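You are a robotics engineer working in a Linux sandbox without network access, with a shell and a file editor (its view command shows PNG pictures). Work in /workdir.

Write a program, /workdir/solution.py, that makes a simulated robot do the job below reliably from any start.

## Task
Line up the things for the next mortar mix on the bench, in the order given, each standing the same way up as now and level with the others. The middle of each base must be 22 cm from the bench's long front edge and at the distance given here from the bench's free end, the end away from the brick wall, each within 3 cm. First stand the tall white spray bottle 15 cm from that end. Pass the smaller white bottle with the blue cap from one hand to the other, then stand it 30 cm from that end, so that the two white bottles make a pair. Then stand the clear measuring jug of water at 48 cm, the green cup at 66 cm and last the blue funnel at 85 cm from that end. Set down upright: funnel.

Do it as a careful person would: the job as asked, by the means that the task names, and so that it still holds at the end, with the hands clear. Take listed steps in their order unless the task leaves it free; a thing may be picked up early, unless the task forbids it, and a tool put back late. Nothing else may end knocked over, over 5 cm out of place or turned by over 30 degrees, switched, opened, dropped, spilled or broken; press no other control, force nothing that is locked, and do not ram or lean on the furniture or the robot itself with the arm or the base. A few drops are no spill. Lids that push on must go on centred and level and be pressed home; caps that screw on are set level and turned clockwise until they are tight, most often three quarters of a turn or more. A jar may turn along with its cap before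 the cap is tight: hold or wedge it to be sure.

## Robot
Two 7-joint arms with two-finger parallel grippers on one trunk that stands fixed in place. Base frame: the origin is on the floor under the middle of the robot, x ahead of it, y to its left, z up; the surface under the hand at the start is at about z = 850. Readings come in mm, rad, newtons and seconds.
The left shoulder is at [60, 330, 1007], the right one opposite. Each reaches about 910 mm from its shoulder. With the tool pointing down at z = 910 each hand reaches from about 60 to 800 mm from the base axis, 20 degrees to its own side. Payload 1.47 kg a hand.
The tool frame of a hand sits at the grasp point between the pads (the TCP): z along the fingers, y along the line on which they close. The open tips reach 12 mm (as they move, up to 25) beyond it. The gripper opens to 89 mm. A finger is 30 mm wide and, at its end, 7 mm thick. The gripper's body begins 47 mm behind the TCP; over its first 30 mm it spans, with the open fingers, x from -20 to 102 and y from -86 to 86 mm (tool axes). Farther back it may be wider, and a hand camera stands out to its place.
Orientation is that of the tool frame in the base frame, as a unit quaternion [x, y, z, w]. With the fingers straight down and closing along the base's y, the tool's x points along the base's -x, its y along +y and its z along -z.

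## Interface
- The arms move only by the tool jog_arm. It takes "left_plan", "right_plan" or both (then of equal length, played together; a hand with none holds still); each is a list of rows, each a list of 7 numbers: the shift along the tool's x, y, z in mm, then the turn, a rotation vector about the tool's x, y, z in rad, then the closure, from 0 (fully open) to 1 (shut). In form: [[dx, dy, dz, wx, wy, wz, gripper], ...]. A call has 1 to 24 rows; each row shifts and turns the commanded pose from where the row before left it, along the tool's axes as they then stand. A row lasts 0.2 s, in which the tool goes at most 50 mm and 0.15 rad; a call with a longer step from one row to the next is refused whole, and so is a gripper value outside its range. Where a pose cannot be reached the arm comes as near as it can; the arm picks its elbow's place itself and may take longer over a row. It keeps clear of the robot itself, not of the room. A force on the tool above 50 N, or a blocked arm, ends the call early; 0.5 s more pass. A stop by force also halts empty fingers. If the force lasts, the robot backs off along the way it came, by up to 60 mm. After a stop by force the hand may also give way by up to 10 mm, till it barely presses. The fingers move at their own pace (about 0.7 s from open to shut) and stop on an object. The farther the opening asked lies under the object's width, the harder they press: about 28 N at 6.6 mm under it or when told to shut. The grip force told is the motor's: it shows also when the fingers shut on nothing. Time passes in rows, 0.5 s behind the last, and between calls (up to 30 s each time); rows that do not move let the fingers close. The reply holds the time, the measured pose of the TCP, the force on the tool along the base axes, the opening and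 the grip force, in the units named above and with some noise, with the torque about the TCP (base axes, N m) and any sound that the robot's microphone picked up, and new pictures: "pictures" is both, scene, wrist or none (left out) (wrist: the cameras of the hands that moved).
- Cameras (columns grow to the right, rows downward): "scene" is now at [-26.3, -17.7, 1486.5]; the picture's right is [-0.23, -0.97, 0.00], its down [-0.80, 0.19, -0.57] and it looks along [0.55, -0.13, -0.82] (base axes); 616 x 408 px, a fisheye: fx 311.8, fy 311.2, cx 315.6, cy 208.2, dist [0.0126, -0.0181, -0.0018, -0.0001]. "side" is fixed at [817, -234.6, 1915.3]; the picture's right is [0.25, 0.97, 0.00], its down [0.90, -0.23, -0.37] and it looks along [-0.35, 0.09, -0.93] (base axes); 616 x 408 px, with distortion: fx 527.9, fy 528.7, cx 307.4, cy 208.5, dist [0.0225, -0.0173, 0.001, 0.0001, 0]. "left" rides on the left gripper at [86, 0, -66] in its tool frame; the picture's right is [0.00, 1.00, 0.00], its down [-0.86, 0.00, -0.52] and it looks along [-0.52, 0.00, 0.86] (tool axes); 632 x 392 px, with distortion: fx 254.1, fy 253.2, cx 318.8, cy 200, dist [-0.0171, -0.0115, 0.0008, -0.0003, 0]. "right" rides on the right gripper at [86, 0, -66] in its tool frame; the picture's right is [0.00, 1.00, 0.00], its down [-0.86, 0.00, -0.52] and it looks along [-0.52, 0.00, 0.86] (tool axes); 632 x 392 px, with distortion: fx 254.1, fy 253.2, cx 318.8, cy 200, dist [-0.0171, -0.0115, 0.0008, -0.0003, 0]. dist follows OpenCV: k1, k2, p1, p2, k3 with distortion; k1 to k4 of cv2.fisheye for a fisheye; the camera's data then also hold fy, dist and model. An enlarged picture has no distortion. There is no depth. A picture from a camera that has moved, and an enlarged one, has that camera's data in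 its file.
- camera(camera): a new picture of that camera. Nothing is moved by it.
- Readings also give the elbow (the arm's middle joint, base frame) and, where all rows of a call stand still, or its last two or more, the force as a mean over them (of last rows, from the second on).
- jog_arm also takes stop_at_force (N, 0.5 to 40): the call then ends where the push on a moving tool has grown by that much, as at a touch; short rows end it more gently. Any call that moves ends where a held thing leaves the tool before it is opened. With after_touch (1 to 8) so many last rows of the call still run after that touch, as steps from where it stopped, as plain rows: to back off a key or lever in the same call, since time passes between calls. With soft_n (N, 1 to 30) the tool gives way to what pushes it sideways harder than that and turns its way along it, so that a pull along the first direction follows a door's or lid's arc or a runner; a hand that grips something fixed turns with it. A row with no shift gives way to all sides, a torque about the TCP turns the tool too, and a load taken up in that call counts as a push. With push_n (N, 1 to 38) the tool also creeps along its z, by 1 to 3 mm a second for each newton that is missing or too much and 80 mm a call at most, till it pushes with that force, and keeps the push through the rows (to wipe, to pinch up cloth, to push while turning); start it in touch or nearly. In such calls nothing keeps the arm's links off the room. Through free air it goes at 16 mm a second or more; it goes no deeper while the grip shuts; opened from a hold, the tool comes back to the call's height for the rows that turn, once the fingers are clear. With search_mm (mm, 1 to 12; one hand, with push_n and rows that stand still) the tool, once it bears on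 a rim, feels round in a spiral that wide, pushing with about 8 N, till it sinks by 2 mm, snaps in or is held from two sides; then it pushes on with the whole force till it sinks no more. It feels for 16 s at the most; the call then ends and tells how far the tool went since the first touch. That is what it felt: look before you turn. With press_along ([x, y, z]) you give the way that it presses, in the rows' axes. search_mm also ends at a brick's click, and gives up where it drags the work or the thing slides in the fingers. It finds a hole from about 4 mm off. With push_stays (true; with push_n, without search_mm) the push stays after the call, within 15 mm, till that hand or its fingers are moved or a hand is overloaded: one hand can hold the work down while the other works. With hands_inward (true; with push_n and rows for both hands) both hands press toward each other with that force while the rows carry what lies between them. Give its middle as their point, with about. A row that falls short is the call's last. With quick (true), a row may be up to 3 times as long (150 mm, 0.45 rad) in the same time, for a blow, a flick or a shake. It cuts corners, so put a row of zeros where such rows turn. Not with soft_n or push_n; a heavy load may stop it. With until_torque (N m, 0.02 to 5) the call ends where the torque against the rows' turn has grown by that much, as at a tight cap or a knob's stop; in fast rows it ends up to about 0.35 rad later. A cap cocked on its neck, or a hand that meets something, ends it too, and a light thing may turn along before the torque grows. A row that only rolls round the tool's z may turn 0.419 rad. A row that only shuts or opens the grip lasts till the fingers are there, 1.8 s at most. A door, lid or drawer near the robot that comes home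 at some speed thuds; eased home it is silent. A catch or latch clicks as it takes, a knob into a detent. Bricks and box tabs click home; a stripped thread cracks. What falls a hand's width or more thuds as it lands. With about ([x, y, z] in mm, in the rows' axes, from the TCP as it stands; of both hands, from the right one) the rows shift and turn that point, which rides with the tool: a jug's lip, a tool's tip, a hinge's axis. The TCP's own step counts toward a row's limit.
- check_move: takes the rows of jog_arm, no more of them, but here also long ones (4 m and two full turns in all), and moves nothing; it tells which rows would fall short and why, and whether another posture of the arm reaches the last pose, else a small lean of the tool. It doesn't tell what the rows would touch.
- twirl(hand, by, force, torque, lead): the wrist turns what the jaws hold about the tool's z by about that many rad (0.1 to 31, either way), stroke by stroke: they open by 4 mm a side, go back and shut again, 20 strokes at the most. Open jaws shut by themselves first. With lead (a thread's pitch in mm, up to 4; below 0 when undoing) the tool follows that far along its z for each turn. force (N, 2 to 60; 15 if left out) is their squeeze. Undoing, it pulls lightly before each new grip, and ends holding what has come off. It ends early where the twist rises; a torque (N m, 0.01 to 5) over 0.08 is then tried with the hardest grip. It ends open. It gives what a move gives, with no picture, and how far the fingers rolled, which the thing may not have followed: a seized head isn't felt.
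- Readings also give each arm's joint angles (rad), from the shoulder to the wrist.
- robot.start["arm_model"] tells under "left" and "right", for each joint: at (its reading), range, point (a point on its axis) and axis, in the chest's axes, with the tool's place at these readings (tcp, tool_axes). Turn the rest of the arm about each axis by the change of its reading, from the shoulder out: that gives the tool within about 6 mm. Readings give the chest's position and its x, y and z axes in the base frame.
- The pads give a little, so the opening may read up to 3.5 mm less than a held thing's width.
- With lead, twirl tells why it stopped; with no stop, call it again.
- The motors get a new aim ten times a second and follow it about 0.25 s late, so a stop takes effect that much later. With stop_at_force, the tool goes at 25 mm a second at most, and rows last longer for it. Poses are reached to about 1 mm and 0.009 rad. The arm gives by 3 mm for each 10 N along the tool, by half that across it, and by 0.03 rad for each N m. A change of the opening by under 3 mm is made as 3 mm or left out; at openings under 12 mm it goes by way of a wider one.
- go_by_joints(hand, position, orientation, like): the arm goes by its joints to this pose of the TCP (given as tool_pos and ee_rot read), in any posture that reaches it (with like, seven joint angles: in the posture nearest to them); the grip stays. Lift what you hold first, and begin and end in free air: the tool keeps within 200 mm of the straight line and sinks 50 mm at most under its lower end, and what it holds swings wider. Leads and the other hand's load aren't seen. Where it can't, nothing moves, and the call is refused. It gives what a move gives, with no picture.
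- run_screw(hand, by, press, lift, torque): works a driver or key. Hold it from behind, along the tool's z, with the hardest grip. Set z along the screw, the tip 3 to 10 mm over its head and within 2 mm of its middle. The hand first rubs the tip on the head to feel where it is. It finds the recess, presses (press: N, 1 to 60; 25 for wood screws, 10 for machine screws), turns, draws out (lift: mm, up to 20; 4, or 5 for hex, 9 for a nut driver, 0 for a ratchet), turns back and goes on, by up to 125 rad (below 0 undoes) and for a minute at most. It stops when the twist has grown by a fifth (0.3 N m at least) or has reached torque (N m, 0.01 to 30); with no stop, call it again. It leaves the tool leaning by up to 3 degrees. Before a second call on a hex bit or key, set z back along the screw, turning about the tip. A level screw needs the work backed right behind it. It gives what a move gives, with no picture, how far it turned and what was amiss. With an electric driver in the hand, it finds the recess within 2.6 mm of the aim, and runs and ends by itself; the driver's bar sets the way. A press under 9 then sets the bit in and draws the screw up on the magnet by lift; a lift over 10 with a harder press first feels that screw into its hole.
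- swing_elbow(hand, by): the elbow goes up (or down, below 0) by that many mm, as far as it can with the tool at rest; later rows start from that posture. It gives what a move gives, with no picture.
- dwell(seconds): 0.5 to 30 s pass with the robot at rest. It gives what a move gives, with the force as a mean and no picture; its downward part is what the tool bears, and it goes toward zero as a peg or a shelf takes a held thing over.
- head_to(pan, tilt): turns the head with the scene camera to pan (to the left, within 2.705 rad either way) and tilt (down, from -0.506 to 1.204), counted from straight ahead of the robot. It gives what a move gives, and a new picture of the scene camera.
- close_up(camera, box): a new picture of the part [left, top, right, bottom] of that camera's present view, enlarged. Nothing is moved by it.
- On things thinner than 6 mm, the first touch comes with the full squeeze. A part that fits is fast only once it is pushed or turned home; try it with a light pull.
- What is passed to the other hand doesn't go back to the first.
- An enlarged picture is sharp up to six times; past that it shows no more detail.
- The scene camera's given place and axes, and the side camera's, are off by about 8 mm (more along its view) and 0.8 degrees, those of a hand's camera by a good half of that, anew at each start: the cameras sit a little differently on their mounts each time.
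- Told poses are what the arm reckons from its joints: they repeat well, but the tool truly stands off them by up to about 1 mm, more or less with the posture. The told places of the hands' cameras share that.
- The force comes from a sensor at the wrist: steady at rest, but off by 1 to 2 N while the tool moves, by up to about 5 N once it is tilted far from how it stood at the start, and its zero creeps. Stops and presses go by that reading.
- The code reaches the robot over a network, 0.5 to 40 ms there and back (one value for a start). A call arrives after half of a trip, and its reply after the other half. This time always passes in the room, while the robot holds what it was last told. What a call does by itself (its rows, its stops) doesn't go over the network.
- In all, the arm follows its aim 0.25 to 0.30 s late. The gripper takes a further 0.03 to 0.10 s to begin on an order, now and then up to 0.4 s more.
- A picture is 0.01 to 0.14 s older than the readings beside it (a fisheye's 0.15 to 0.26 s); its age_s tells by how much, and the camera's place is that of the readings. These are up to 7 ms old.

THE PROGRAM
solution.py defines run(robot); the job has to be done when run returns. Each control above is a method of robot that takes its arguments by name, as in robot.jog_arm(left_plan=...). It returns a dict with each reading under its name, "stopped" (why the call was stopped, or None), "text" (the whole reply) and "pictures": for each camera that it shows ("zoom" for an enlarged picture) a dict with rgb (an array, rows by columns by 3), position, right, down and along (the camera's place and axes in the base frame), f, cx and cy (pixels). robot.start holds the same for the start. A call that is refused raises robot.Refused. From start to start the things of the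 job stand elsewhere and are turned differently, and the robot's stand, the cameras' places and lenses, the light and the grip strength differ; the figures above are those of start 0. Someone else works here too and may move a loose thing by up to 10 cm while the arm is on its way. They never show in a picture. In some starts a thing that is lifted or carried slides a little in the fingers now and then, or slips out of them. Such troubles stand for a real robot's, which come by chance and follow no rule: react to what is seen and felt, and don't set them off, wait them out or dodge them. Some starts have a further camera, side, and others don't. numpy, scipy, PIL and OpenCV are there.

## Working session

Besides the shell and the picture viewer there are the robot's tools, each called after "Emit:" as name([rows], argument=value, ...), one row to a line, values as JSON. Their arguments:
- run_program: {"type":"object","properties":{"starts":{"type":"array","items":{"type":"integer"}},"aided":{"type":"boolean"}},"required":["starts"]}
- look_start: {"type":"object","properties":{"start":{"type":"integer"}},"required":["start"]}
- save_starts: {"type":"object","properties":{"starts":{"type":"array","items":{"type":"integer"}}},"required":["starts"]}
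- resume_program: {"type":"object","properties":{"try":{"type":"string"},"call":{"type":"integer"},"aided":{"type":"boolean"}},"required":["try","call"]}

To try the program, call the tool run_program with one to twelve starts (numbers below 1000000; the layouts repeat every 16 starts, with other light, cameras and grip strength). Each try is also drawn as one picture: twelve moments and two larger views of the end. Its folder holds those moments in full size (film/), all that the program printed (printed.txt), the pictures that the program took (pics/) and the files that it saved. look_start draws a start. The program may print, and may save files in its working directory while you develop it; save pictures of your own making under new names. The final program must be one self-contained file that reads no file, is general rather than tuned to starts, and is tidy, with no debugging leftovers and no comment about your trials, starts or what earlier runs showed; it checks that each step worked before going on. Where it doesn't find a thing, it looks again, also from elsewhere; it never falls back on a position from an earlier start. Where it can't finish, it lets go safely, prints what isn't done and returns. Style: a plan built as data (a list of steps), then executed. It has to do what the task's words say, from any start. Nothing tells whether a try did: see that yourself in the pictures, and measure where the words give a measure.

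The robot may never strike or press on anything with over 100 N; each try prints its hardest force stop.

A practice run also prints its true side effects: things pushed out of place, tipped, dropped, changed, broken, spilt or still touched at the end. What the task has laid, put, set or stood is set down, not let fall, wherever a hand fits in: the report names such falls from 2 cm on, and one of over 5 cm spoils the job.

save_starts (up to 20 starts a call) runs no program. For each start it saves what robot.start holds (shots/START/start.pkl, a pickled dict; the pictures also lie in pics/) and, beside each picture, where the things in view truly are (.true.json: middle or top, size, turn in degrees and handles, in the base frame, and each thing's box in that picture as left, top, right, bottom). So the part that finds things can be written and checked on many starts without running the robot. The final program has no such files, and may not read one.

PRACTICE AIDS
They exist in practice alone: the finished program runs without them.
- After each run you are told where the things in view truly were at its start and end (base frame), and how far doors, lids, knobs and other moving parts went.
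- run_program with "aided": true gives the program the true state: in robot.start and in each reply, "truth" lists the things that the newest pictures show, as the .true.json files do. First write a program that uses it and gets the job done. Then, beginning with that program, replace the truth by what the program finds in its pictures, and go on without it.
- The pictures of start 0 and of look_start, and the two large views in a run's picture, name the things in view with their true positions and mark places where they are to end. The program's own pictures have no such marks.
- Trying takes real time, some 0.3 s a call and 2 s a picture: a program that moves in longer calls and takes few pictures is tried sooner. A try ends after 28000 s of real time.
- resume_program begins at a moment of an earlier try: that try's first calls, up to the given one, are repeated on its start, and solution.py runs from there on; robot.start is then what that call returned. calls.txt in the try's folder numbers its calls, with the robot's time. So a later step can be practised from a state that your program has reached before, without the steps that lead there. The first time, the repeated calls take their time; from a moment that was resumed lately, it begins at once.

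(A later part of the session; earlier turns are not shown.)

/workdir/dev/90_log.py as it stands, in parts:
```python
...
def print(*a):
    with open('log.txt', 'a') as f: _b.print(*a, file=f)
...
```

```bash
cd /workdir && cat src/44_eyes.py src/50_routes.py; cat dev/90_log.py; cat dev/sum.sh dev/build.sh
```

```text
# ---------------------------------------------------------------- keeping track of the things

HEAD = {"pan": -0.12, "tilt": 0.85}
OVERVIEW = [np.array([560.0, y, 920.0]) for y in (250, -100, -450)]
LOOKOUTS = {hand: [Pose(np.array([390.0, 260.0 * side, 1230.0]), pointing(np.pi)),
                   Pose(np.array([520.0, 190.0 * side, 1200.0]), pointing(-side * 0.2, 0.4)),
                   REST[hand]] for hand, side in SIDE.items()}
SURE, LIKELY, POSSIBLE = 0.55, 0.42, 0.3     # fits of an outline


class Eyes:
    """What the cameras tell of the bench and of where the things stand."""

    def __init__(self, arms):
        self.arms = arms
        self.mounts = {camera: np.zeros(6) for camera in CAMERAS}
        self.whites = {camera: np.ones(3, np.float32) for camera in CAMERAS}
        self.scene = None
        self.bench = None
        self.poses = {}
        self.lost = set(KINDS)
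        self.by_head = {}        # where the head, which is less exact than the hands, last saw each thing

    def corrected(self, view):
        view.remount(self.mounts[view.camera])
        view.white = self.whites[view.camera]
        return view

    def view(self, camera, box=None):
        if box:
            picture = self.arms.call("close_up", camera=camera, box=box)["pictures"]["zoom"]
        else:
            picture = self.arms.call("camera", camera=camera)["pictures"][camera]
        return self.corrected(View(camera, picture, np.vstack([self.arms.solid(hand) for hand in SIDE])))

    def turn_head(self):
        self.scene = View("scene", self.arms.call("head_to", **HEAD)["pictures"]["scene"], NOTHING)

    def close_up(self, point, radius):
        """The head's enlarged view of what lies round a point."""
        half = radius * self.scene.focal[0] / np.linalg.norm(point - self.scene.pose.p)
        middle = np.clip(self.scene.project(point), half, self.scene.size - half)
        return self.view("scene", [int(edge) for edge in (*(middle - half), *(middle + half))])

    def learn_bench(self, views):
        """Correct the cameras by one another and find the bench's edges; neither is kept unless it is clear."""
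        if {view.camera for view in views} != set(CAMERAS):
            return
        colours = {camera: bench_colour([view for view in views if view.camera == camera]) for camera in CAMERAS}
        mounts, agreeing = calibrate(views, colours)
        bench, clearness = find_bench(views, colours)
        if agreeing > 500 and clearness > 0.18:
            self.bench, self.mounts = bench, dict(zip(CAMERAS, mounts))
            self.whites = {camera: np.float32(colour / colour[1] / BENCH_TINT) for camera, colour in colours.items()}
            for view in views:
                self.corrected(view)

    def blockers(self, name):
        """The other things, as far as they hide what is behind them."""
        return np.vstack([NOTHING] + [as_balls(placed(KINDS[other].solid, pose)) for other, pose in self.poses.items()
                                      if other != name and PARTS[other][0].cue != "glass"])

    def find_lost(self, views):
        """Search the whole bench for the things whose place is not known."""
        spots = self.bench.point(*np.mgrid[50:550:100, 50:1300:100].reshape(2, -1))
        for name in sorted(self.lost, key=lambda name: -KINDS[name].height):
            sighting = search(views, name, spots, self.blockers(name))
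            if sighting.fit > LIKELY:
                self.poses[name] = sighting.pose
                self.lost.remove(name)

    def follow(self, name, view):
        """The best sighting of a thing round its last place; in doubt the head takes a closer look."""
        last, blockers = self.poses[name], self.blockers(name)

        def near(views):
            stayed = best_nearby(views, PARTS[name], last, 4, 1, blockers)
            shifted = refine(views, name, last, blockers)
            return shifted if shifted.fit > stayed.fit + 0.02 else stayed

        sighting = near([view])
        if sighting.fit < SURE:
            views = [self.close_up(last.p + KINDS[name].height / 2 * UP, 230)] + [view] * (view.camera != "scene")
            sighting = near(views)
            if sighting.fit < SURE:
                spots = [last.p + (x, y, 0) for x in (-90, 0, 90) for y in (-90, 0, 90)]
                moved = search(views, name, spots, blockers)
                if moved.fit > max(sighting.fit + 0.08, LIKELY):
                    sighting = moved
        return sighting

    def look(self, hand, name, must_show=True):
        """Find a thing exactly with a hand's camera; returns how far it is from where it was thought to be."""
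        sighting, last = self.follow(name, self.view(hand)), self.poses[name]
        if sighting.fit > POSSIBLE:
            self.poses[name] = sighting.pose
        elif must_show:
            self.lost.add(name)
            raise Trouble(f"the {name} is not to be seen")
        return np.linalg.norm(self.poses[name].p - last.p)

    def look_round(self, *ignored):
        """See with the head whether the things still stand where they stood."""
        view = self.view("scene")
        for name in [name for name in self.poses if name not in self.lost and name not in ignored]:
            if match([view], PARTS[name], self.poses[name], np.zeros((1, 3)), 2, self.blockers(name))[1][0] < 0.5:
                continue
            sighting = self.follow(name, view)
            if sighting.fit > POSSIBLE:
                place, earlier = sighting.pose.p, self.by_head.get(name, 0)
                if np.linalg.norm(place - self.poses[name].p) > 14 and np.linalg.norm(place - earlier) > 8:
                    self.poses[name] = sighting.pose
                self.by_head[name] = place
            elif sighting.seen > 0.65:
                self.lost.add(name)

# ---------------------------------------------------------------- planning

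CARRY_HEIGHT = 30
PASS_HEIGHT = 40
HOVER = 70               # of the tool behind its grip, on the way in and out
CLEAR_STRIP = 300        # of the bench along its front edge; bricks and machines stand behind it


@dataclass(frozen=True)
class Hold:
    hand: str
    name: str
    grip: Grip

    def tool(self, thing_pose):
        return thing_pose @ self.grip.tool


def cheapest(priced):
    """The items of (cost, item) pairs that can be had at all, cheapest first."""
    return [item for cost, item in sorted(priced, key=lambda pair: pair[0]) if np.isfinite(cost)]


def back_of_bench(bench):
    """Where a hand must keep out: low over the bricks behind the clear strip, high over the machines at the back."""
    return np.array([[*bench.point(CLEAR_STRIP + depth, from_end)[:2], BENCH_Z, radius, height, 0]
                     for depth, radius, height in ((55, 50, 65), (160, 70, 65), (360, 80, 350))
                     for from_end in range(0, 1400, 70)])


def floor_gap(solid):
    return (solid[:, 2] - solid[:, 4] - solid[:, 5]).min() - BENCH_Z


def way_in_gap(tool, opening, obstacles):
    """Least room round the hand while it comes in along its fingers."""
    shifts = -np.linspace(0, HOVER, 5)[:, None] * tool.R[:, 2]
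    return gaps(placed(hand_solid(opening), tool), obstacles, shifts).min()


def crowding(gap):
    return np.inf if gap < 4 else max(40 - gap, 0) ** 2 * 0.004


def likeness(a, b):
    """1 for equal poses, falling to 0 as they differ."""
    return np.exp(-(np.linalg.norm(a.p - b.p) / 80) ** 2 - (np.linalg.norm(a.R - b.R) / 0.7) ** 2)


def detours(hand, start, goal):
    """Ways from one pose to another, straight or over the top, shortest first."""
    ways = [[goal], [start.at_height(max(1200, start.p[2])), REST[hand], goal.at_height(max(1200, goal.p[2])), goal]]
    for z in np.arange(min(start.p[2], goal.p[2]) + 40, 1290, 40):
        rise, fall = start.at_height(max(z, start.p[2])), goal.at_height(max(z, goal.p[2]))
        ways += [[rise, fall, goal], [rise, goal], [fall, goal]]
        for lead, x in itertools.product((rise, start), (350, 450)):
            via = Pose(np.array([x, (start.p[1] + goal.p[1]) / 2, z]), goal.R)
            ways += [[lead, via, fall, goal], [lead, via, goal]]
    ways = [way for way in ways if all(pose is start or strain(hand, pose) < np.inf for pose in way[:-1])]
    return sorted(ways, key=lambda way: sum(np.linalg.norm(b.p - a.p) for a, b in itertools.pairwise([start, *way])))


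def free_air_routes(hand, start, goal, opening, obstacles):
    """Routes for an empty hand that keep clear of the obstacles, roomiest first."""
    solid = hand_solid(opening)

    def room(poses, wanted=lambda pose: 0):
        swept = np.vstack([placed(solid, pose) + (0, 0, 0, 0, 0, wanted(pose)) for pose in poses])
        return min(gaps(swept, obstacles)[0], floor_gap(swept))

    def gates(end):
        """Free poses at an end or straight out from it, each with the room that there is round it."""
        poses = [end, end.backed(80), end.shifted(80 * UP), end.backed(150)]
        return [(pose, room([pose])) for pose in poses
                if room([pose]) > 3 and room(sweep(hand, [end, pose], 20, 1)) > min(room([end]) - 2, 15)]

    if room([goal]) < 0:
        return
    for margin, *ends in itertools.product((35, 15), gates(start), gates(goal)):
        def wanted(pose):
            return min(margin, *(gap - 2 + 0.15 * np.linalg.norm(pose.p - gate.p) for gate, gap in ends))

        (out, _), (into, _) = ends
        clear = (way for way in detours(hand, out, into) if room(sweep(hand, [out, *way], 25, 0.2), wanted) > 0)
        for way in itertools.islice(clear, 3):
            yield [out] * (out is not start) + way + [goal] * (into is not goal)


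def level_route(solid, shift, obstacles, allowed):
    """Level shifts that take a solid round the obstacles to the given shift, and the least room on the way."""
    cell = 10.0
    low, high = np.minimum(shift[:2], 0) - 260, np.maximum(shift[:2], 0) + 260
    xs, ys = (np.arange(np.floor(a / cell), np.ceil(b / cell) + 1) * cell for a, b in zip(low, high))
    spots = np.stack([*np.meshgrid(xs, ys, indexing="ij"), np.zeros((len(xs), len(ys)))], axis=-1).reshape(-1, 3)
    room = np.where(allowed(spots), gaps(solid, obstacles, spots), -1.0)
    toll = 1 + np.clip(40 - room, 0, 40) ** 2 / 60 + 400 * (room < 6)
    index = np.arange(len(spots)).reshape(len(xs), len(ys))
    first, second = [], []
    for i, j in [(0, 1), (1, 0), (1, 1), (1, -1), (1, 2), (2, 1), (1, -2), (2, -1)]:
        part = index[:len(xs) - i, max(-j, 0):len(ys) - max(j, 0)].ravel()
        first.append(part)
        second.append(part + i * len(ys) + j)
    first, second = np.concatenate(first), np.concatenate(second)
    length = np.linalg.norm(spots[first] - spots[second], axis=1) * (toll[first] + toll[second])
    source, node = (int(np.linalg.norm(spots[:, :2] - end, axis=1).argmin()) for end in ((0, 0), shift[:2]))
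    graph = sparse.csr_matrix((length, (first, second)), shape=(len(spots),) * 2)
    before = dijkstra(graph, directed=False, indices=source, return_predecessors=True)[1]
    nodes = [node]
    while nodes[-1] != source:
        nodes.append(before[nodes[-1]])
    line = np.float32(spots[nodes[::-1], :2])
    corners = cv2.approxPolyDP(line[:, None], 4.0, False)[1:-1, 0]
    return [np.array([*c, 0.0]) for c in corners] + [shift], room[nodes].min()


# ================================================================ DEV LOGGING
import builtins as _b, time as _t, collections as _c, pickle as _p
def print(*a):
    with open('log.txt', 'a') as f: _b.print(*a, file=f)
_NAMES = {'spray bottle': ('spray bottle', -2.5), 'plasticiser bottle': ('small bottle', 0), 'measuring jug': ('jug', 14.5), 'mixing cup': ('cup', 0), 'funnel': ('funnel', 10)}
_TR = {}; _RAW = {}; _T = _c.defaultdict(lambda: [0, 0.]); _N = [0]; _J = []
def _take(rep, now):
    for t in rep.get('truth', []) or []:
        if t['name'] == 'front of the bench': _TR['corner'] = np.array([t['top'][0] - 130, t['top'][1] + 900, 850.])
        key = (np.array(t.get('centre', t.get('top', [0, 0, 0]))), t.get('tilt', 0))
        n = t['name']
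        if n in _NAMES:
            n, off = _NAMES[n]; yaw = np.radians(t['yaw'])
            p = np.array(t['centre']) - off * flat(yaw); p[2] = t['foot_top_z'][0]
            _TR[n] = Pose(p, turn(yaw * UP))
        held = _J and _J[0].hold and _J[0].hold.name == n
        if n in _RAW and (np.abs(key[0] - _RAW[n][0]).max() > 2.5 and not held or abs(key[1] - _RAW[n][1]) > 2):
            print('      * truth', n, 'moved', np.round(key[0] - _RAW[n][0]), 'tilt', key[1], 'z', t.get('foot_top_z'), 't', now['time'])
        _RAW[n] = key
_call = Arms.call
def _timed(self, control, **a):
    t = _t.perf_counter(); _N[0] += 1
    try:
        r = _call(self, control, **a)
        _take(r, self.now)
        if r.get('stopped') and 'as much as was asked' not in r['stopped']: print('   STOP', _N[0], r['stopped'])
        if control == 'check_move' and 'every row' not in r['text']: print('   check', r['text'][:150])
        if control != 'check_move':
            for x in r['text'].split('\n'):
                if 'sound' in x or 'heard' in x: print('   SOUND', x)
        if control == 'jog_arm' and _J and _J[0].hold:
            h = _J[0].hold.hand; n = _J[0].hold.name
            print('    .', _N[0], 't', r['time'], h, np.round(r[h + '_tool_pos']), 'F', r[h + '_wrist_force'], 'gap', r[h + '_finger_gap'], r[h + '_gripper_force'], 'in-hand err', np.round(_TR[n].p - _J[0].held_pose().p) if n in _TR else '')
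        if control in ('camera', 'close_up'):
            pic = r['pictures']['zoom' if control == 'close_up' else a['camera']]
            pic = dict(pic, rgb=cv2.imencode('.png', pic['rgb'])[1])
            _p.dump(dict(cam=a['camera'], pic=pic, truth=r.get('truth'), last={k: v for k, v in self.now.items() if k not in ('pictures', 'truth', 'arm_model')}), open(f'c{_N[0]:04d}.pkl', 'wb'))
        return r
    except Trouble as e:
        print('   REFUSED', e); raise
    finally: _T[control][0] += 1; _T[control][1] += _t.perf_counter() - t
Arms.call = _timed
def _wrap(cls, name, before=None, after=None):
    f = getattr(cls, name)
    def g(self, *a, **k):
        if before: before(self, *a)
        r = f(self, *a, **k)
        if after: after(self, r, *a)
        return r
    setattr(cls, name, g)
def _err(n, pose): return f"err {np.round(pose.p - _TR[n].p)} {np.degrees(wrap(pose.yaw - _TR[n].yaw)) if n in ('jug', 'funnel', 'spray bottle') else 0:.0f}" if n in _TR else np.round(pose.p)
def _az(j, h): return round(np.degrees(swing_and_twist(h.tool(j.eyes.poses[h.name]).R)[1]))
_wrap(Job, '__init__', after=lambda j, r, robot: (_J.append(j), _take(robot.start, robot.start)))
_wrap(Job, 'attempt', before=lambda j, s: print('==', s.thing, 'call', _N[0], 't', j.arms.now['time']))
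_wrap(Job, 'tour', before=lambda j, s: print('tour', s, j.eyes.lost))
_wrap(Job, 'take', before=lambda j, h: print('   take', h.hand, 'az', _az(j, h), 'cost', h.grip.cost, np.round(j.eyes.poses[h.name].R @ h.grip.tool.p), 'at', np.round(j.eyes.poses[h.name].p)),
      after=lambda j, r, h: print('   gripped', _N[0], 'empty', j.held_at[1], j.arms.opening(h.hand), j.arms.now[h.hand + '_gripper_force'], j.arms.now[h.hand + '_wrist_force'], np.round(j.arms.now[h.hand + '_joint angles'], 1)))
_wrap(Job, 'choose_meeting', after=lambda j, r, *a: print('   meeting', np.round(r[1]), _az(j, r[0]), _az(j, r[2])))
_wrap(Job, 'let_go', before=lambda j, h: print('   let go', _N[0], h.hand, np.round(j.arms.pose(h.hand).p), j.arms.now[h.hand + '_wrist_force'], j.arms.opening(h.hand)))
_wrap(Arms, 'untwist', after=lambda a, r, h: print('untwist', h, np.round(a.pose(h).p), np.round(a.now[h + '_joint angles'], 1)))
_wrap(Eyes, 'follow', after=lambda e, s, n, v: (v.camera != 'scene' or s.fit < .42 or np.linalg.norm(s.pose.p - e.poses[n].p) > 10) and print('     see', _N[0], n, v.camera, f'fit {s.fit:.2f} seen {s.seen:.1f} shift {np.linalg.norm(s.pose.p - e.poses[n].p):.0f}', _err(n, s.pose)))
_wrap(Eyes, 'learn_bench', after=lambda e, r, v: (print('bench', e.bench and (np.round(e.bench.corner - _TR.get('corner', 0), 1), np.round(np.degrees(e.bench.inward[1]), 2))), _p.dump((e.mounts, e.whites), open('cal2.pkl', 'wb'))))
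def _spy(name, show):
    f = globals()[name]
    def g(*a, **k):
        r = f(*a, **k); show(r, *a); return r
    globals()[name] = g
_spy('calibrate', lambda r, *a: print('calibrate', r[1]))
_spy('find_bench', lambda r, *a: print('clearness', round(r[1], 2)))
_spy('search', lambda s, v, n, spots, b: len(spots) > 20 and print('   found', n, f'{s.fit:.2f} seen {s.seen:.1f}', _err(n, s.pose)))
_spy('level_route', lambda r, *a: print('   route room', round(r[1]), 'corners', len(r[0])))
_run = run
def run(robot):
    t = _t.perf_counter()
    try: _run(robot)
    except Exception:
        import traceback; print(traceback.format_exc()); raise
    finally:
        j = _J[0]
        if 'corner' in _TR:
            for s in PLAN:
                if s.thing in _TR: print('END', s.thing, np.round(_TR[s.thing].p - _TR['corner'] - (220, -s.from_end, 0)), 'tilt', _RAW[s.thing][1])
        print('sim', j.arms.now['time'], 'real', round(_t.perf_counter() - t), 'cpu', round(_t.process_time()), {k: (v[0], round(v[1])) for k, v in _T.items()})
#!/bin/sh
# compact summary of runs: dev/sum.sh 014
for d in /workdir/runs/$1_*; do echo "#### $(basename $d)"; 
grep -v "^    \. \|trigger\|bottle cap" $d/log.txt | awk '
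/^==|^   take|^   gripped|^   route room|^   let go|^   found|^calibrate|^clearness|^   meeting|^tour \(0|^Done|^   check/ {next}
/^untwist/ {u++; next}
/^     see/ { if ($0 ~ /fit 0\.[0-4]/ || $0 ~ /shift [1-9][0-9]/) print; next }
/truth.*moved \[ *-?[0-3]\. +-?[0-3]\. +-?[0-9]+\.\] tilt [01] / {next}
/^END/ {e=e " " $0; next}
/^sim/ {print substr($0,1,30), "untwists", u; next}
{print}
END {gsub(/END |tilt 0|  +/," ",e); print e}'; done
#!/bin/sh
cd /workdir
if [ "$1" = final ]; then cat src/*.py > solution.py; else cat src/*.py dev/90_log.py > solution.py; fi
python -c "import solution" && wc -l solution.py; rm -rf __pycache__
```

```bash
cd /workdir && for d in runs/017_*; do echo "## $d"; grep -v "trigger\|bottle cap" $d/log.txt | grep -B7 "slipped" | cut -c1-170 | head -60; done | head -230
```

```text
## runs/017_start39
== spray bottle call 26 t 32.6
   take left az -90 cost 0.0 [  0.   0. 258.] at [516. 223. 850.]
     see 31 spray bottle left fit 0.77 seen 0.7 shift 1 err [-0.  1.  0.] 0
     see 34 spray bottle left fit 0.75 seen 0.7 shift 0 err [-0.  1.  0.] 0
   gripped 35 empty 0.2 24.0 28.3 [-0.5, -0.5, -0.2] [ 0.2 -0.   0.   1.7 -0.   1.5 -1.3]
    . 36 t 68.5 left [ 516.  224. 1137.] F [-0.6, -0.2, -3.3] gap 24.0 27.4 in-hand err [ -1.  -2. -28.]
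   route room 190 corners 2
spray bottle: the spray bottle slipped in the left hand
--
    . 121 t 159.4 right [ 428.  100. 1055.] F [-0.1, 0.5, -3.1] gap 36.8 27.9 in-hand err [-0. -0. -1.]
   gripped 121 empty -0.5 68.5 27.8 [0.7, 0.5, 0.1] [-0.4 -0.9  1.2  2.7 -0.   0.4 -2. ]
   let go 121 right [ 428.  100. 1055.] [-0.1, 0.5, -3.1] 36.8
    . 122 t 162.0 left [425.  98. 983.] F [1.0, 0.8, 0.1] gap 68.5 27.5 in-hand err [-0.  1. -1.]
    . 124 t 163.2 left [425.  98. 983.] F [0.9, 0.5, 0.2] gap 68.5 27.6 in-hand err [-0. -0. -1.]
    . 126 t 166.7 left [424.  99. 983.] F [0.9, 1.0, 0.4] gap 68.5 27.9 in-hand err [-0.  0. -1.]
   route room 55 corners 1
small bottle: the small bottle slipped in the left hand
## runs/017_start44
== spray bottle call 26 t 33.2
   take left az -90 cost 0.0 [  0.   0. 258.] at [477.  69. 850.]
     see 31 spray bottle left fit 0.80 seen 0.7 shift 1 err [-0. -0.  0.] 0
     see 34 spray bottle left fit 0.73 seen 0.7 shift 1 err [-0.  1.  0.] 0
   gripped 35 empty -0.1 24.1 28.4 [0.4, 0.1, 0.3] [ 0.3  0.1  0.3  1.6 -0.   1.5 -1. ]
    . 36 t 65.1 left [ 475.   70. 1141.] F [0.0, 0.2, 1.3] gap 24.1 28.1 in-hand err [ -1.   0. -33.]
   route room 117 corners 2
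spray bottle: the spray bottle slipped in the left hand
--
    . 103 t 147.2 right [ 431.   50. 1053.] F [0.3, 5.1, -4.2] gap 38.5 27.8 in-hand err [  5.  -8. -16.]
   gripped 103 empty -0.1 70.9 27.6 [-1.3, -4.5, 1.5] [-0.4 -0.9  1.3  2.7  0.2  0.1 -2.3]
   let go 103 right [ 431.   50. 1053.] [0.3, 5.1, -4.2] 38.5
    . 104 t 150.6 left [427.  50. 982.] F [-0.4, 0.1, 0.2] gap 69.5 24.9 in-hand err [  8.   0. -19.]
    . 106 t 151.7 left [427.  50. 982.] F [-0.4, 0.1, 0.2] gap 69.5 24.9 in-hand err [  8.   0. -19.]
    . 108 t 155.3 left [427.  49. 982.] F [-0.4, 0.2, 0.0] gap 69.5 24.7 in-hand err [  7.  -0. -18.]
   route room 42 corners 2
small bottle: the small bottle slipped in the left hand
--
   take right az 15 cost 0.0 [  0.   0. 102.] at [ 442. -155.  850.]
     see 199 funnel right fit 0.78 seen 0.8 shift 2 err [-0. -1.  0.] 0
     see 202 funnel right fit 0.74 seen 0.8 shift 0 err [-0. -1.  0.] 0
   gripped 203 empty -0.4 18.0 28.3 [-0.1, -0.1, 0.6] [ 0.7 -0.2 -0.3  2.3 -0.1  1.   0.2]
    . 204 t 262.6 right [ 439. -156.  982.] F [-0.2, 0.1, -0.2] gap 18.0 27.7 in-hand err [1. 0. 0.]
   route room 40 corners 5
    . 208 t 264.9 right [ 429. -231.  982.] F [-0.4, 0.5, 0.2] gap 15.5 27.5 in-hand err [  0.   1. -30.]
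funnel: the funnel slipped in the right hand
## runs/017_start48
    . 81 t 131.2 right [ 417.   46. 1052.] F [0.1, -1.7, -3.0] gap 37.6 23.1 in-hand err [-0.  0. -1.]
   gripped 81 empty 0.3 70.0 23.7 [0.0, 1.4, 0.2] [-0.3 -0.9  1.2  2.7  0.2  0.2 -2.3]
   let go 81 right [ 417.   46. 1052.] [0.1, -1.7, -3.0] 37.6
    . 82 t 133.7 left [412.  45. 982.] F [0.2, -0.3, 0.0] gap 70.0 24.1 in-hand err [ 1. -0. -2.]
    . 84 t 135.1 left [412.  45. 982.] F [0.2, -0.2, -0.2] gap 70.0 23.9 in-hand err [ 1. -0. -2.]
    . 86 t 138.7 left [412.  45. 982.] F [0.5, -0.3, -0.1] gap 70.0 23.6 in-hand err [ 1.  1. -3.]
   route room 48 corners 2
small bottle: the small bottle slipped in the left hand
--
   take right az 15 cost 0.0 [  0.   0. 102.] at [ 391. -157.  850.]
     see 177 funnel right fit 0.75 seen 0.8 shift 1 err [ 0. -1.  0.] 0
     see 180 funnel right fit 0.69 seen 0.8 shift 1 err [-1. -0.  0.] 0
   gripped 181 empty -0.2 18.0 23.7 [-0.2, -0.1, 0.2] [ 0.6 -0.3 -0.1  2.4 -0.   1.   0.2]
    . 182 t 248.0 right [ 390. -157.  983.] F [-0.3, -0.2, 0.0] gap 18.0 24.4 in-hand err [ 0. -0. -1.]
   route room 35 corners 5
    . 186 t 250.3 right [ 370. -232.  983.] F [-0.3, 0.0, 0.0] gap 15.6 23.5 in-hand err [ -0.  -0. -31.]
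funnel: the funnel slipped in the right hand
## runs/017_start50
    . 79 t 118.4 right [ 429.   99. 1053.] F [0.1, 0.2, -3.3] gap 36.8 26.9 in-hand err [ 1.  1. -1.]
   gripped 79 empty -0.0 68.5 27.9 [-1.6, 0.8, 0.0] [-0.4 -0.9  1.2  2.7  0.   0.3 -2. ]
   let go 79 right [ 429.   99. 1053.] [0.1, 0.2, -3.3] 36.8
    . 80 t 122.4 left [428. 100. 982.] F [-1.4, 0.9, 0.0] gap 68.5 27.0 in-hand err [-1.  0. -1.]
    . 82 t 123.5 left [428.  99. 982.] F [-1.6, 1.0, 0.1] gap 68.5 27.8 in-hand err [-1.  0. -1.]
    . 84 t 127.8 left [427. 100. 982.] F [-1.3, 1.0, -0.1] gap 68.5 27.8 in-hand err [-1. -1. -1.]
   route room 52 corners 1
small bottle: the small bottle slipped in the left hand
## runs/017_start52
   gripped 80 empty -0.2 69.6 25.3 [0.3, -1.6, 0.4] [-0.4 -0.8  1.2  2.7  0.1  0.1 -2.3]
   let go 80 right [ 428.   52. 1053.] [0.1, 2.2, -3.1] 37.2
    . 81 t 122.1 left [426.  53. 982.] F [-0.3, 0.3, 0.6] gap 69.6 26.0 in-hand err [-1. -0. -1.]
    . 83 t 123.3 left [426.  53. 982.] F [-0.4, 0.4, 0.3] gap 69.6 25.6 in-hand err [ 0. -0. -1.]
    . 85 t 126.9 left [426.  53. 982.] F [-0.2, 0.4, 0.4] gap 69.6 25.7 in-hand err [ 0. -0. -1.]
     see 86 spray bottle scene fit 0.68 seen 0.9 shift 11 err [8. 7. 0.] -0
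   route room 39 corners 2
small bottle: the small bottle slipped in the left hand
## runs/017_start53
    . 81 t 121.9 right [ 480.   51. 1053.] F [1.1, 0.0, -1.7] gap 36.8 26.7 in-hand err [ 1.  1. -4.]
   gripped 81 empty -0.7 68.3 26.6 [-0.4, 0.2, 0.8] [-0.6 -0.7  1.3  2.6 -0.1  0.  -2.2]
   let go 81 right [ 480.   51. 1053.] [1.1, 0.0, -1.7] 36.8
    . 82 t 124.5 left [472.  50. 981.] F [-0.1, 0.5, 0.7] gap 68.3 26.5 in-hand err [ 4.  1. -3.]
    . 84 t 125.6 left [472.  50. 981.] F [0.1, 0.5, 0.7] gap 68.3 26.9 in-hand err [ 3.  1. -3.]
    . 86 t 129.2 left [472.  50. 981.] F [-0.1, 0.5, 0.7] gap 68.3 27.1 in-hand err [ 4.  1. -3.]
   route room 41 corners 1
small bottle: the small bottle slipped in the left hand
--
   gripped 182 empty -0.9 17.9 26.9 [0.3, -0.4, 1.3] [ 0.4  0.1  0.1  2.  -0.   1.1 -0.8]
    . 183 t 249.3 right [490. -80. 982.] F [0.4, -0.5, 0.3] gap 17.9 26.6 in-hand err [ 0. -0. -0.]
   route room 41 corners 5
    . 187 t 251.5 right [ 471. -157.  982.] F [0.2, -0.6, 0.7] gap 17.9 26.7 in-hand err [ 0. -0. -0.]
    . 188 t 253.1 right [ 493. -235.  982.] F [0.3, -0.6, 0.2] gap 17.9 26.2 in-hand err [ 0. -0.  0.]
    . 189 t 254.8 right [ 556. -307.  982.] F [0.6, -0.3, 0.9] gap 17.9 26.8 in-hand err [ 0. -1. -0.]
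    . 190 t 256.3 right [ 630. -349.  981.] F [0.2, 0.0, 0.7] gap 15.6 26.3 in-hand err [  1.   3. -29.]
funnel: the funnel slipped in the right hand
## runs/017_start54
   gripped 82 empty 0.1 69.6 28.0 [-0.3, -2.5, -0.1] [-0.3 -0.9  1.2  2.7  0.1  0.1 -2.2]
   let go 82 right [ 417.   53. 1054.] [0.6, 2.4, -3.0] 37.1
    . 83 t 127.6 left [414.  55. 982.] F [0.0, -0.1, 0.0] gap 69.6 27.6 in-hand err [-1.  1. -0.]
    . 85 t 128.8 left [414.  55. 982.] F [0.0, -0.2, -0.1] gap 69.6 27.9 in-hand err [-1.  1. -0.]
    . 87 t 132.4 left [413.  55. 982.] F [0.0, -0.4, -0.3] gap 69.6 28.0 in-hand err [-1.  1. -0.]
     see 88 spray bottle scene fit 0.71 seen 0.9 shift 11 err [9. 8. 0.] -0
   route room 34 corners 2
small bottle: the small bottle slipped in the left hand
## runs/017_start55
   gripped 81 empty 0.5 69.6 23.3 [-0.2, 0.8, -0.4] [-0.6 -0.7  1.3  2.6 -0.1  0.1 -2.2]
   let go 81 right [ 469.   51. 1054.] [0.3, -1.0, -2.9] 37.6
    . 82 t 123.4 left [466.  51. 982.] F [-0.1, 0.1, -0.6] gap 69.6 22.5 in-hand err [-0.  0. -1.]
    . 84 t 124.6 left [466.  51. 982.] F [-0.2, 0.1, -0.7] gap 69.6 22.2 in-hand err [-0.  0. -1.]
    . 86 t 128.1 left [466.  51. 982.] F [0.1, -0.2, -0.5] gap 69.6 22.9 in-hand err [-0.  0. -1.]
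     see 87 spray bottle scene fit 0.71 seen 0.9 shift 10 err [9. 5. 0.] 0
   route room 33 corners 2
small bottle: the small bottle slipped in the left hand
```

```bash
cd /workdir && grep -v "trigger\|bottle cap" runs/017_start50/log.txt | sed -n '/== small bottle/,/== jug/p' | cut -c1-190; sed -n 76,100p runs/017_start50/calls.txt | cut -c1-200
```

```text
== small bottle call 49 t 79.0
   meeting [428.  99. 850.] 15 -165
   take right az 15 cost 0.0 [  0.   0. 163.] at [ 525. -251.  850.]
     see 57 small bottle right fit 0.65 seen 0.9 shift 1 err [-1.  1.  0.] 0
     see 60 small bottle right fit 0.73 seen 0.9 shift 1 err [-2. -0.  0.] 0
   gripped 61 empty 0.2 36.8 27.3 [-0.5, 0.0, 2.5] [-0.  -0.   0.2  1.9  0.   1.2 -0.1]
    . 62 t 96.2 right [ 523. -252. 1053.] F [-0.1, -0.2, -3.3] gap 36.8 27.3 in-hand err [ 1.  0. -1.]
   route room 26 corners 8
    . 66 t 98.1 right [ 516. -167. 1052.] F [0.2, 0.1, -3.6] gap 36.8 27.8 in-hand err [ 1.  0. -1.]
    . 67 t 99.7 right [ 553.  -85. 1054.] F [-0.1, 0.0, -3.1] gap 36.8 27.1 in-hand err [ 1.  0. -1.]
    . 68 t 101.2 right [ 573.  -12. 1053.] F [0.2, -0.2, -3.0] gap 36.8 27.5 in-hand err [ 2.  0. -1.]
    . 69 t 102.8 right [ 527.   55. 1054.] F [0.1, 0.0, -2.8] gap 36.8 27.5 in-hand err [ 1.  1. -1.]
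    . 70 t 104.3 right [ 463.   89. 1052.] F [0.3, -0.1, -3.1] gap 36.8 27.0 in-hand err [ 1.  0. -2.]
    . 71 t 105.7 right [ 429.   99. 1053.] F [0.2, 0.1, -3.0] gap 36.8 27.6 in-hand err [ 1. -0. -1.]
   take left az -165 cost 0.0 [-4. -1. 92.] at [429.  99. 890.]
    . 72 t 106.8 right [ 429.   99. 1053.] F [0.2, 0.0, -2.9] gap 36.8 27.2 in-hand err [ 1.  1. -1.]
    . 74 t 112.2 right [ 429.   99. 1053.] F [0.1, -0.1, -3.2] gap 36.8 27.0 in-hand err [ 1.  1. -1.]
     see 75 small bottle left fit 0.56 seen 0.9 shift 3 err [1. 1. 1.] 0
    . 76 t 113.2 right [ 429.   99. 1053.] F [0.0, -0.1, -3.2] gap 36.8 27.3 in-hand err [ 1.  1. -1.]
    . 77 t 116.5 right [ 429.   99. 1053.] F [0.0, -0.1, -3.1] gap 36.8 27.4 in-hand err [ 1.  1. -1.]
     see 78 small bottle left fit 0.59 seen 0.4 shift 1 err [0. 0. 1.] 0
    . 79 t 118.4 right [ 429.   99. 1053.] F [0.1, 0.2, -3.3] gap 36.8 26.9 in-hand err [ 1.  1. -1.]
   gripped 79 empty -0.0 68.5 27.9 [-1.6, 0.8, 0.0] [-0.4 -0.9  1.2  2.7  0.   0.3 -2. ]
   let go 79 right [ 429.   99. 1053.] [0.1, 0.2, -3.3] 36.8
    . 80 t 122.4 left [428. 100. 982.] F [-1.4, 0.9, 0.0] gap 68.5 27.0 in-hand err [-1.  0. -1.]
    . 82 t 123.5 left [428.  99. 982.] F [-1.6, 1.0, 0.1] gap 68.5 27.8 in-hand err [-1.  0. -1.]
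    . 84 t 127.8 left [427. 100. 982.] F [-1.3, 1.0, -0.1] gap 68.5 27.8 in-hand err [-1. -1. -1.]
   route room 52 corners 1
small bottle: the small bottle slipped in the left hand
      * truth small bottle moved [ -1.  -1. -39.] tilt 0 z [850.0, 1015.0] t 134.7
   let go 89 left [427.  99. 943.] [-1.8, 0.9, 0.0] 68.5
     see 93 small bottle left fit 0.56 seen 1.0 shift 1 err [1. 2. 0.] 0
== small bottle call 95 t 137.8
   take left az -45 cost 0.0 [  0.   0. 163.] at [430. 101. 850.]
     see 101 small bottle left fit 0.73 seen 0.9 shift 2 err [-1.  1.  0.] 0
     see 104 small bottle left fit 0.74 seen 0.9 shift 1 err [-1. -0.  0.] 0
   gripped 105 empty 0.1 37.5 27.4 [-0.2, 0.4, -0.1] [-0.9 -0.6  1.2  2.   0.6  1.4 -0.7]
      * truth small bottle moved [-7. -6. 16.] tilt 6 z [861.0, 1036.0] t 153.8
    . 106 t 153.8 left [ 427.  100. 1042.] F [-0.4, -0.1, -2.9] gap 38.8 27.6 in-hand err [ -5.  -8. -18.]
   route room 52 corners 1
    . 110 t 156.1 left [ 497.  167. 1043.] F [-0.5, -0.2, -2.9] gap 38.8 28.0 in-hand err [ -5.  -7. -18.]
    . 111 t 157.7 left [ 564.  236. 1041.] F [-0.4, -0.3, -3.1] gap 38.8 28.1 in-hand err [ -5.  -7. -18.]
    . 112 t 158.6 left [ 578.  249. 1042.] F [-0.2, 0.4, -3.0] gap 38.8 28.1 in-hand err [ -5.  -7. -18.]
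      * truth small bottle moved [  1.   1. -13.] tilt 6 z [848.0, 1023.0] t 160.8
   let go 113 left [ 578.  250. 1029.] [-0.4, 0.4, -2.5] 38.8
      * truth small bottle moved [-17. -17.   1.] tilt 10 z [847.0, 1026.0] t 163.4
      * truth small bottle moved [-15.  -9.  -5.] tilt 0 z [850.0, 1015.0] t 164.7
     see 118 small bottle left fit 0.76 seen 1.9 shift 49 err [-1.  0.  0.] 0
== small bottle call 120 t 164.7
   take left az -45 cost 0.0 [  0.   0. 163.] at [540. 218. 850.]
     see 124 small bottle left fit 0.71 seen 0.9 shift 1 err [-2.  0.  0.] 0
     see 127 small bottle left fit 0.70 seen 0.9 shift 0 err [-2.  0.  0.] 0
   gripped 128 empty 0.3 37.5 27.4 [-0.7, 0.1, 2.6] [-1.6 -0.3  1.6  1.8  0.4  1.3 -0.8]
    . 129 t 173.6 left [ 539.  218. 1043.] F [-0.5, 0.1, -2.8] gap 37.5 28.0 in-hand err [ 1. -0. -0.]
   route room 63 corners 1
    . 133 t 175.2 left [ 578.  250. 1043.] F [-0.4, 0.0, -3.0] gap 37.5 27.2 in-hand err [ 1. -1. -1.]
      * truth small bottle moved [  0.   0. -29.] tilt 0 z [850.0, 1015.0] t 179.3
   let go 134 left [ 578.  250. 1014.] [-0.1, 0.0, -2.5] 37.5
     see 138 small bottle left fit 0.72 seen 0.9 shift 1 err [-2.  0.  0.] 0
== jug call 140 t 184.2
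76 113.2 s jog_arm
77 116.5 s jog_arm
78 116.5 s camera
79 118.4 s jog_arm
80 122.4 s jog_arm
81 122.4 s check_move
82 123.5 s jog_arm
83 123.7 s check_move
84 127.8 s jog_arm
85 127.9 s camera
86 128.1 s close_up
87 128.6 s check_move
88 129.6 s dwell
89 134.7 s jog_arm
90 136.7 s jog_arm
91 136.7 s check_move
92 137.8 s jog_arm
93 137.8 s camera
94 138.0 s camera
95 138.2 s close_up
96 138.9 s check_move
97 139.8 s jog_arm
98 140.1 s check_move
99 145.4 s jog_arm
100 146.4 s jog_arm
```

```bash
cd /workdir && for s in $(ls -d runs/016_* | head -3); do echo "## $s"; grep -v "trigger\|bottle cap" $s/log.txt | sed -n '/== small bottle/,/== jug/p' | tail -22 | cut -c1-170; done; ls runs/017_start50 | head -30
```

```text
## runs/016_start23
    . 72 t 102.7 right [ 431.   99. 1052.] F [0.2, -0.1, -2.7] gap 37.3 27.2 in-hand err [ 1. -0. -1.]
   take left az -165 cost 0.0 [-4. -1. 92.] at [430.  99. 889.]
    . 73 t 104.4 right [ 431.   99. 1052.] F [0.2, 0.1, -2.7] gap 37.3 26.8 in-hand err [ 1. -0. -1.]
    . 75 t 109.6 right [ 431.   99. 1052.] F [0.0, 0.1, -2.8] gap 37.3 26.4 in-hand err [ 1. -0. -1.]
     see 77 small bottle left fit 0.49 seen 1.5 shift 2 err [1. 0. 1.] 0
    . 78 t 110.7 right [ 431.   99. 1052.] F [0.0, 0.1, -2.7] gap 37.3 26.5 in-hand err [ 1. -0. -1.]
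    . 79 t 114.0 right [ 431.   99. 1052.] F [-0.1, 0.3, -2.7] gap 37.3 27.4 in-hand err [ 1. -0. -1.]
     see 80 small bottle left fit 0.61 seen 0.4 shift 3 err [4. 1. 1.] 0
    . 81 t 115.8 right [ 431.   99. 1052.] F [0.1, 0.2, -2.8] gap 37.3 26.7 in-hand err [ 1. -0. -1.]
   gripped 81 69.1 27.9 [-0.9, -2.6, -2.3] [-0.4 -0.9  1.2  2.7 -0.   0.3 -2. ]
    . 82 t 116.9 left [428.  99. 980.] F [-0.8, -2.1, -2.5] gap 69.1 28.3 in-hand err [-0.  0. -1.]
   let go 82 right [ 431.   99. 1052.] [-0.1, 0.0, 0.3] 75.2
    . 84 t 118.2 left [428.  99. 980.] F [-1.0, -2.2, -2.2] gap 69.1 28.2 in-hand err [-0.  1. -1.]
    . 86 t 121.7 left [428.  98. 980.] F [-0.5, -2.2, -2.6] gap 69.1 27.5 in-hand err [-1.  1. -1.]
   route room 52 corners 1
    . 90 t 123.5 left [496. 167. 981.] F [-0.8, -2.1, -2.7] gap 69.1 27.7 in-hand err [-1.  1. -1.]
    . 91 t 125.0 left [563. 234. 980.] F [-0.4, -2.3, -2.5] gap 69.1 27.6 in-hand err [-1.  1. -2.]
    . 92 t 126.0 left [576. 248. 980.] F [-0.6, -2.4, -2.3] gap 69.1 28.1 in-hand err [-1.  0. -1.]
      * truth small bottle moved [  1.   0. -36.] tilt 0 z [850.0, 1015.0] t 128.5
   let go 93 left [577. 248. 943.] [-0.7, -2.4, -2.5] 69.1
     see 97 small bottle left fit 0.56 seen 1.0 shift 1 err [ 0. -0.  0.] 0
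== jug call 99 t 131.8
## runs/016_start39
    . 93 t 115.0 right [ 428.  100. 1053.] F [0.0, 0.0, -2.9] gap 36.8 25.1 in-hand err [-1. -1. -1.]
   take left az -165 cost 0.0 [-4. -1. 92.] at [428. 100. 890.]
    . 94 t 116.2 right [ 428.  100. 1053.] F [-0.2, 0.1, -3.0] gap 36.8 25.6 in-hand err [-1. -1. -1.]
    . 96 t 121.3 right [ 428.  100. 1053.] F [0.2, -0.1, -3.1] gap 36.8 26.1 in-hand err [-1. -1. -1.]
     see 98 small bottle left fit 0.44 seen 1.4 shift 1 err [1. 2. 1.] 0
    . 99 t 122.5 right [ 428.  100. 1053.] F [-0.2, 0.0, -3.1] gap 36.8 26.1 in-hand err [-1. -1. -1.]
    . 100 t 125.8 right [ 428.  100. 1053.] F [0.1, -0.3, -3.1] gap 36.8 26.3 in-hand err [-1. -1. -1.]
     see 101 small bottle left fit 0.63 seen 0.4 shift 2 err [3. 3. 1.] 0
    . 102 t 127.6 right [ 428.  100. 1053.] F [0.5, 0.2, -2.6] gap 36.8 25.7 in-hand err [-1. -1. -1.]
   gripped 102 68.5 27.6 [-0.4, 0.2, 0.2] [-0.4 -0.9  1.2  2.7  0.   0.4 -2. ]
    . 103 t 128.8 left [424.  99. 982.] F [0.5, 0.8, 0.2] gap 68.5 27.9 in-hand err [ 0.  1. -2.]
   let go 103 right [ 428.  100. 1053.] [-0.4, -0.1, -0.2] 74.8
    . 105 t 129.9 left [424.  99. 982.] F [0.8, 0.8, 0.3] gap 68.5 27.8 in-hand err [ 0.  1. -2.]
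    . 107 t 133.5 left [424.  99. 982.] F [0.1, 1.1, 0.0] gap 68.5 27.7 in-hand err [ 0.  1. -2.]
   route room 52 corners 1
    . 111 t 135.5 left [493. 167. 982.] F [0.9, 0.8, 0.1] gap 68.5 27.4 in-hand err [-1.  0. -1.]
    . 112 t 137.0 left [561. 236. 982.] F [0.5, 0.4, 0.0] gap 68.5 27.9 in-hand err [ 0.  0. -2.]
    . 113 t 138.0 left [574. 250. 982.] F [0.4, 0.6, 0.3] gap 68.5 28.2 in-hand err [-1. -0. -2.]
      * truth small bottle moved [  1.   1. -38.] tilt 0 z [850.0, 1015.0] t 140.5
   let go 114 left [576. 250. 944.] [0.0, 1.1, 0.2] 68.5
     see 118 small bottle left fit 0.61 seen 1.0 shift 4 err [3. 1. 0.] 0
== jug call 120 t 143.4
## runs/016_start40
    . 73 t 104.4 right [ 438.   10. 1052.] F [-0.2, -0.3, -2.6] gap 37.8 25.1 in-hand err [-0. -1. -0.]
    . 74 t 105.8 right [ 418.   52. 1053.] F [-0.2, -0.2, -2.6] gap 37.8 24.4 in-hand err [-0. -0. -1.]
   take left az -180 cost 0.0 [-4. -0. 92.] at [419.  51. 890.]
    . 75 t 106.7 right [ 418.   52. 1053.] F [-0.2, -0.5, -2.8] gap 37.8 24.4 in-hand err [-0. -0. -1.]
    . 77 t 111.9 right [ 418.   52. 1053.] F [-0.4, -0.3, -2.6] gap 37.8 24.1 in-hand err [-0. -1. -1.]
     see 79 small bottle left fit 0.52 seen 1.5 shift 1 err [0. 1. 1.] 0
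    . 80 t 113.2 right [ 418.   52. 1053.] F [-0.2, -0.2, -2.5] gap 37.8 24.4 in-hand err [-0. -0. -1.]
    . 81 t 116.5 right [ 418.   52. 1053.] F [-0.2, 0.0, -2.7] gap 37.8 24.1 in-hand err [-0. -0. -1.]
     see 82 small bottle left fit 0.60 seen 0.4 shift 4 err [4. 0. 1.] 0
    . 83 t 118.1 right [ 418.   52. 1053.] F [0.2, -0.1, -2.6] gap 37.8 24.6 in-hand err [-0. -0. -1.]
   gripped 83 70.1 24.7 [1.0, 1.1, 1.0] [-0.3 -0.9  1.2  2.7  0.1  0.2 -2.2]
    . 84 t 119.5 left [416.  52. 982.] F [1.2, 1.1, 1.1] gap 70.1 25.2 in-hand err [ 0.  0. -2.]
   let go 84 right [ 418.   52. 1053.] [-0.1, -0.1, 0.2] 74.9
    . 86 t 120.6 left [416.  52. 982.] F [1.3, 1.1, 1.0] gap 70.1 24.9 in-hand err [ 0.  0. -1.]
    . 88 t 124.2 left [416.  52. 982.] F [1.0, 0.9, 1.2] gap 70.1 24.5 in-hand err [ 0.  0. -2.]
   route room 41 corners 2
    . 92 t 126.1 left [480. 116. 982.] F [1.2, 0.7, 0.8] gap 70.1 24.5 in-hand err [-0. -0. -1.]
    . 93 t 127.7 left [525. 151. 981.] F [1.3, 0.9, 1.0] gap 70.1 24.7 in-hand err [ 0.  0. -1.]
      * truth small bottle moved [  0.  -1. -38.] tilt 0 z [850.0, 1015.0] t 130.3
   let go 94 left [525. 150. 942.] [2.3, 1.1, 1.4] 70.1
     see 99 small bottle left fit 0.59 seen 1.7 shift 1 err [-0. -0.  0.] 0
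== jug call 101 t 133.2
c0008.pkl
c0011.pkl
c0014.pkl
c0017.pkl
c0020.pkl
c0023.pkl
c0024.pkl
c0025.pkl
c0026.pkl
c0031.pkl
c0034.pkl
c0037.pkl
c0038.pkl
c0047.pkl
c0048.pkl
c0049.pkl
c0057.pkl
c0060.pkl
c0063.pkl
c0064.pkl
c0075.pkl
c0078.pkl
c0085.pkl
c0086.pkl
c0093.pkl
c0094.pkl
c0095.pkl
c0101.pkl
c0104.pkl
c0107.pkl
```

```bash
cd /workdir && grep -v "trigger\|bottle cap" runs/017_start52/log.txt | sed -n '/== cup/,/== funnel/p' | cut -c1-250; echo; grep -v "trigger\|bottle cap" runs/016_start44/log.txt | sed -n '/== cup/,/== funnel/p' | cut -c1-250; grep -h "let go" -B3 runs/01[4567]_*/log.txt | grep -c STOP; grep -h STOP runs/01[4567]_*/log.txt | cut -c1-160
```

```text
== cup call 151 t 203.2
   take right az -45 cost 0.0 [-34. -34.  66.] at [ 530. -481.  850.]
     see 156 cup right fit 0.59 seen 0.9 shift 4 err [0. 0. 0.] 0
     see 160 cup right fit 0.41 seen 1.8 shift 1 err [ 0. -1.  0.] 0
   gripped 161 empty -0.1 5.2 24.1 [-1.4, 0.3, 3.1] [ 0.8  0.1 -1.3  2.2  0.3  0.9  0.1]
    . 162 t 219.8 right [ 496. -510.  946.] F [-0.2, 0.2, -0.9] gap 4.4 24.4 in-hand err [-1. -2. -2.]
     see 163 spray bottle scene fit 0.67 seen 0.9 shift 12 err [9. 7. 0.] -0
   route room 20 corners 3
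    . 166 t 222.4 right [ 496. -418.  946.] F [-0.2, 0.2, -0.5] gap 4.4 24.0 in-hand err [-1. -2. -2.]
    . 167 t 224.0 right [ 496. -326.  945.] F [-0.4, 0.1, -0.8] gap 4.4 23.9 in-hand err [-1. -2. -2.]
    . 168 t 225.6 right [ 513. -236.  946.] F [-0.2, 0.2, -0.5] gap 4.4 24.1 in-hand err [-1. -2. -2.]
    . 169 t 227.1 right [ 546. -157.  946.] F [-0.6, 0.3, -0.7] gap 4.4 23.9 in-hand err [-0. -2. -2.]
    . 170 t 228.9 right [ 546. -143.  947.] F [-0.4, 0.1, -1.0] gap 4.4 24.2 in-hand err [-1. -2. -2.]
      * truth cup moved [ -1.  -1. -28.] tilt 0 z [853.0, 938.0] t 232.8
   STOP 171 stopped in row 17 (right hand): the force on the tool passed its limit at 50 N (the readings are from after the stop); the commanded pose is now the measured one
   let go 171 right [ 545. -144.  919.] [-0.7, 0.4, -0.2] 4.4
     see 175 cup right fit 0.61 seen 0.9 shift 2 err [2. 1. 0.] 0
     see 176 spray bottle scene fit 0.66 seen 0.9 shift 12 err [9. 7. 0.] -0
== funnel call 177 t 237.0

== cup call 144 t 187.7
   take right az -45 cost 0.0 [-34. -34.  66.] at [ 587. -577.  850.]
     see 148 cup right fit 0.67 seen 0.9 shift 3 err [0. 1. 0.] 0
     see 151 cup right fit 0.63 seen 0.9 shift 0 err [0. 1. 0.] 0
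   gripped 152 4.7 26.9 [-1.3, 0.4, 3.6] [ 0.1  0.4 -0.7  1.7  0.5  1.1 -0.1]
    . 153 t 200.9 right [ 552. -608.  946.] F [-0.4, -0.1, -0.5] gap 4.3 26.5 in-hand err [-0. -2. -1.]
   route room 30 corners 1
    . 157 t 202.8 right [ 550. -512.  946.] F [-0.1, 0.6, -0.4] gap 4.3 26.6 in-hand err [-0. -2. -1.]
    . 158 t 204.3 right [ 549. -418.  946.] F [-0.6, -0.1, -0.1] gap 4.3 26.3 in-hand err [-1. -2. -1.]
    . 159 t 205.9 right [ 548. -320.  946.] F [-0.1, -0.1, -0.3] gap 4.3 26.0 in-hand err [-1. -2. -1.]
    . 160 t 207.4 right [ 547. -245.  946.] F [0.1, 0.0, -0.5] gap 4.3 25.7 in-hand err [-0. -3. -1.]
      * truth cup moved [  1.   1. -27.] tilt 0 z [853.0, 939.0] t 209.5
   STOP 161 stopped in row 7 (right hand): the force on the tool passed its limit at 50 N (the readings are from after the stop); the commanded pose is now the measured one
   let go 161 right [ 548. -245.  918.] [-0.3, 0.0, 0.3] 4.7
      * truth cup moved [ 0. -1. -3.] tilt 0 z [850.0, 935.0] t 211.6
     see 165 cup right fit 0.67 seen 0.9 shift 1 err [-1.  2.  0.] 0
== funnel call 167 t 212.8
5
   STOP 66 stopped in row 5 (right hand): the held thing left the tool; the commanded pose is now the measured one
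   STOP 62 stopped in row 4 (right hand): the held thing left the tool; the commanded pose is now the measured one
   STOP 161 stopped in row 7 (right hand): the force on the tool passed its limit at 50 N (the readings are from after the stop); the commanded pose is now the 
   STOP 83 stopped in row 5 (right hand): the held thing left the tool; the commanded pose is now the measured one
   STOP 171 stopped in row 17 (right hand): the force on the tool passed its limit at 50 N (the readings are from after the stop); the commanded pose is now the
```

```bash
cd /workdir && cat runs/017_start52/printed.txt | head; ls runs/017_start52 | grep -v pkl; sed -n 168,173p runs/017_start52/calls.txt; cat > solution.py <<'EOF'
import numpy as np
from scipy.spatial.transform import Rotation
def run(robot):
    s = robot.start
    R = Rotation.from_quat(s["right_ee_rot"]).as_matrix()
    print(s["right_tool_pos"], s["right_wrist_force"])
    down = R.T @ np.array([0, 0, -1.0])
    r = robot.jog_arm(right_plan=[[*(down * 5), 0, 0, 0, 1.0]] * 5)
    print(r["right_tool_pos"], r["right_wrist_force"], r["right_torque"], r["right_finger_gap"], r["stopped"])
    for i in range(12):
        r = robot.jog_arm(right_plan=[[*(down * 1), 0, 0, 0, 1.0]])
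        cup = [t for t in r.get("truth", []) if t["name"] == "mixing cup"]
        print(r["right_tool_pos"], r["right_wrist_force"], r["right_torque"], r["right_finger_gap"], r["stopped"], [(c["foot_top_z"], c.get("tilt")) for c in cup])
EOF
```

```text
calls.txt
film
film.png
log.txt
pics
printed.txt
solution.py
168 225.6 s jog_arm
169 227.1 s jog_arm
170 228.9 s jog_arm
171 232.8 s jog_arm
172 235.8 s jog_arm
173 235.8 s check_move
```

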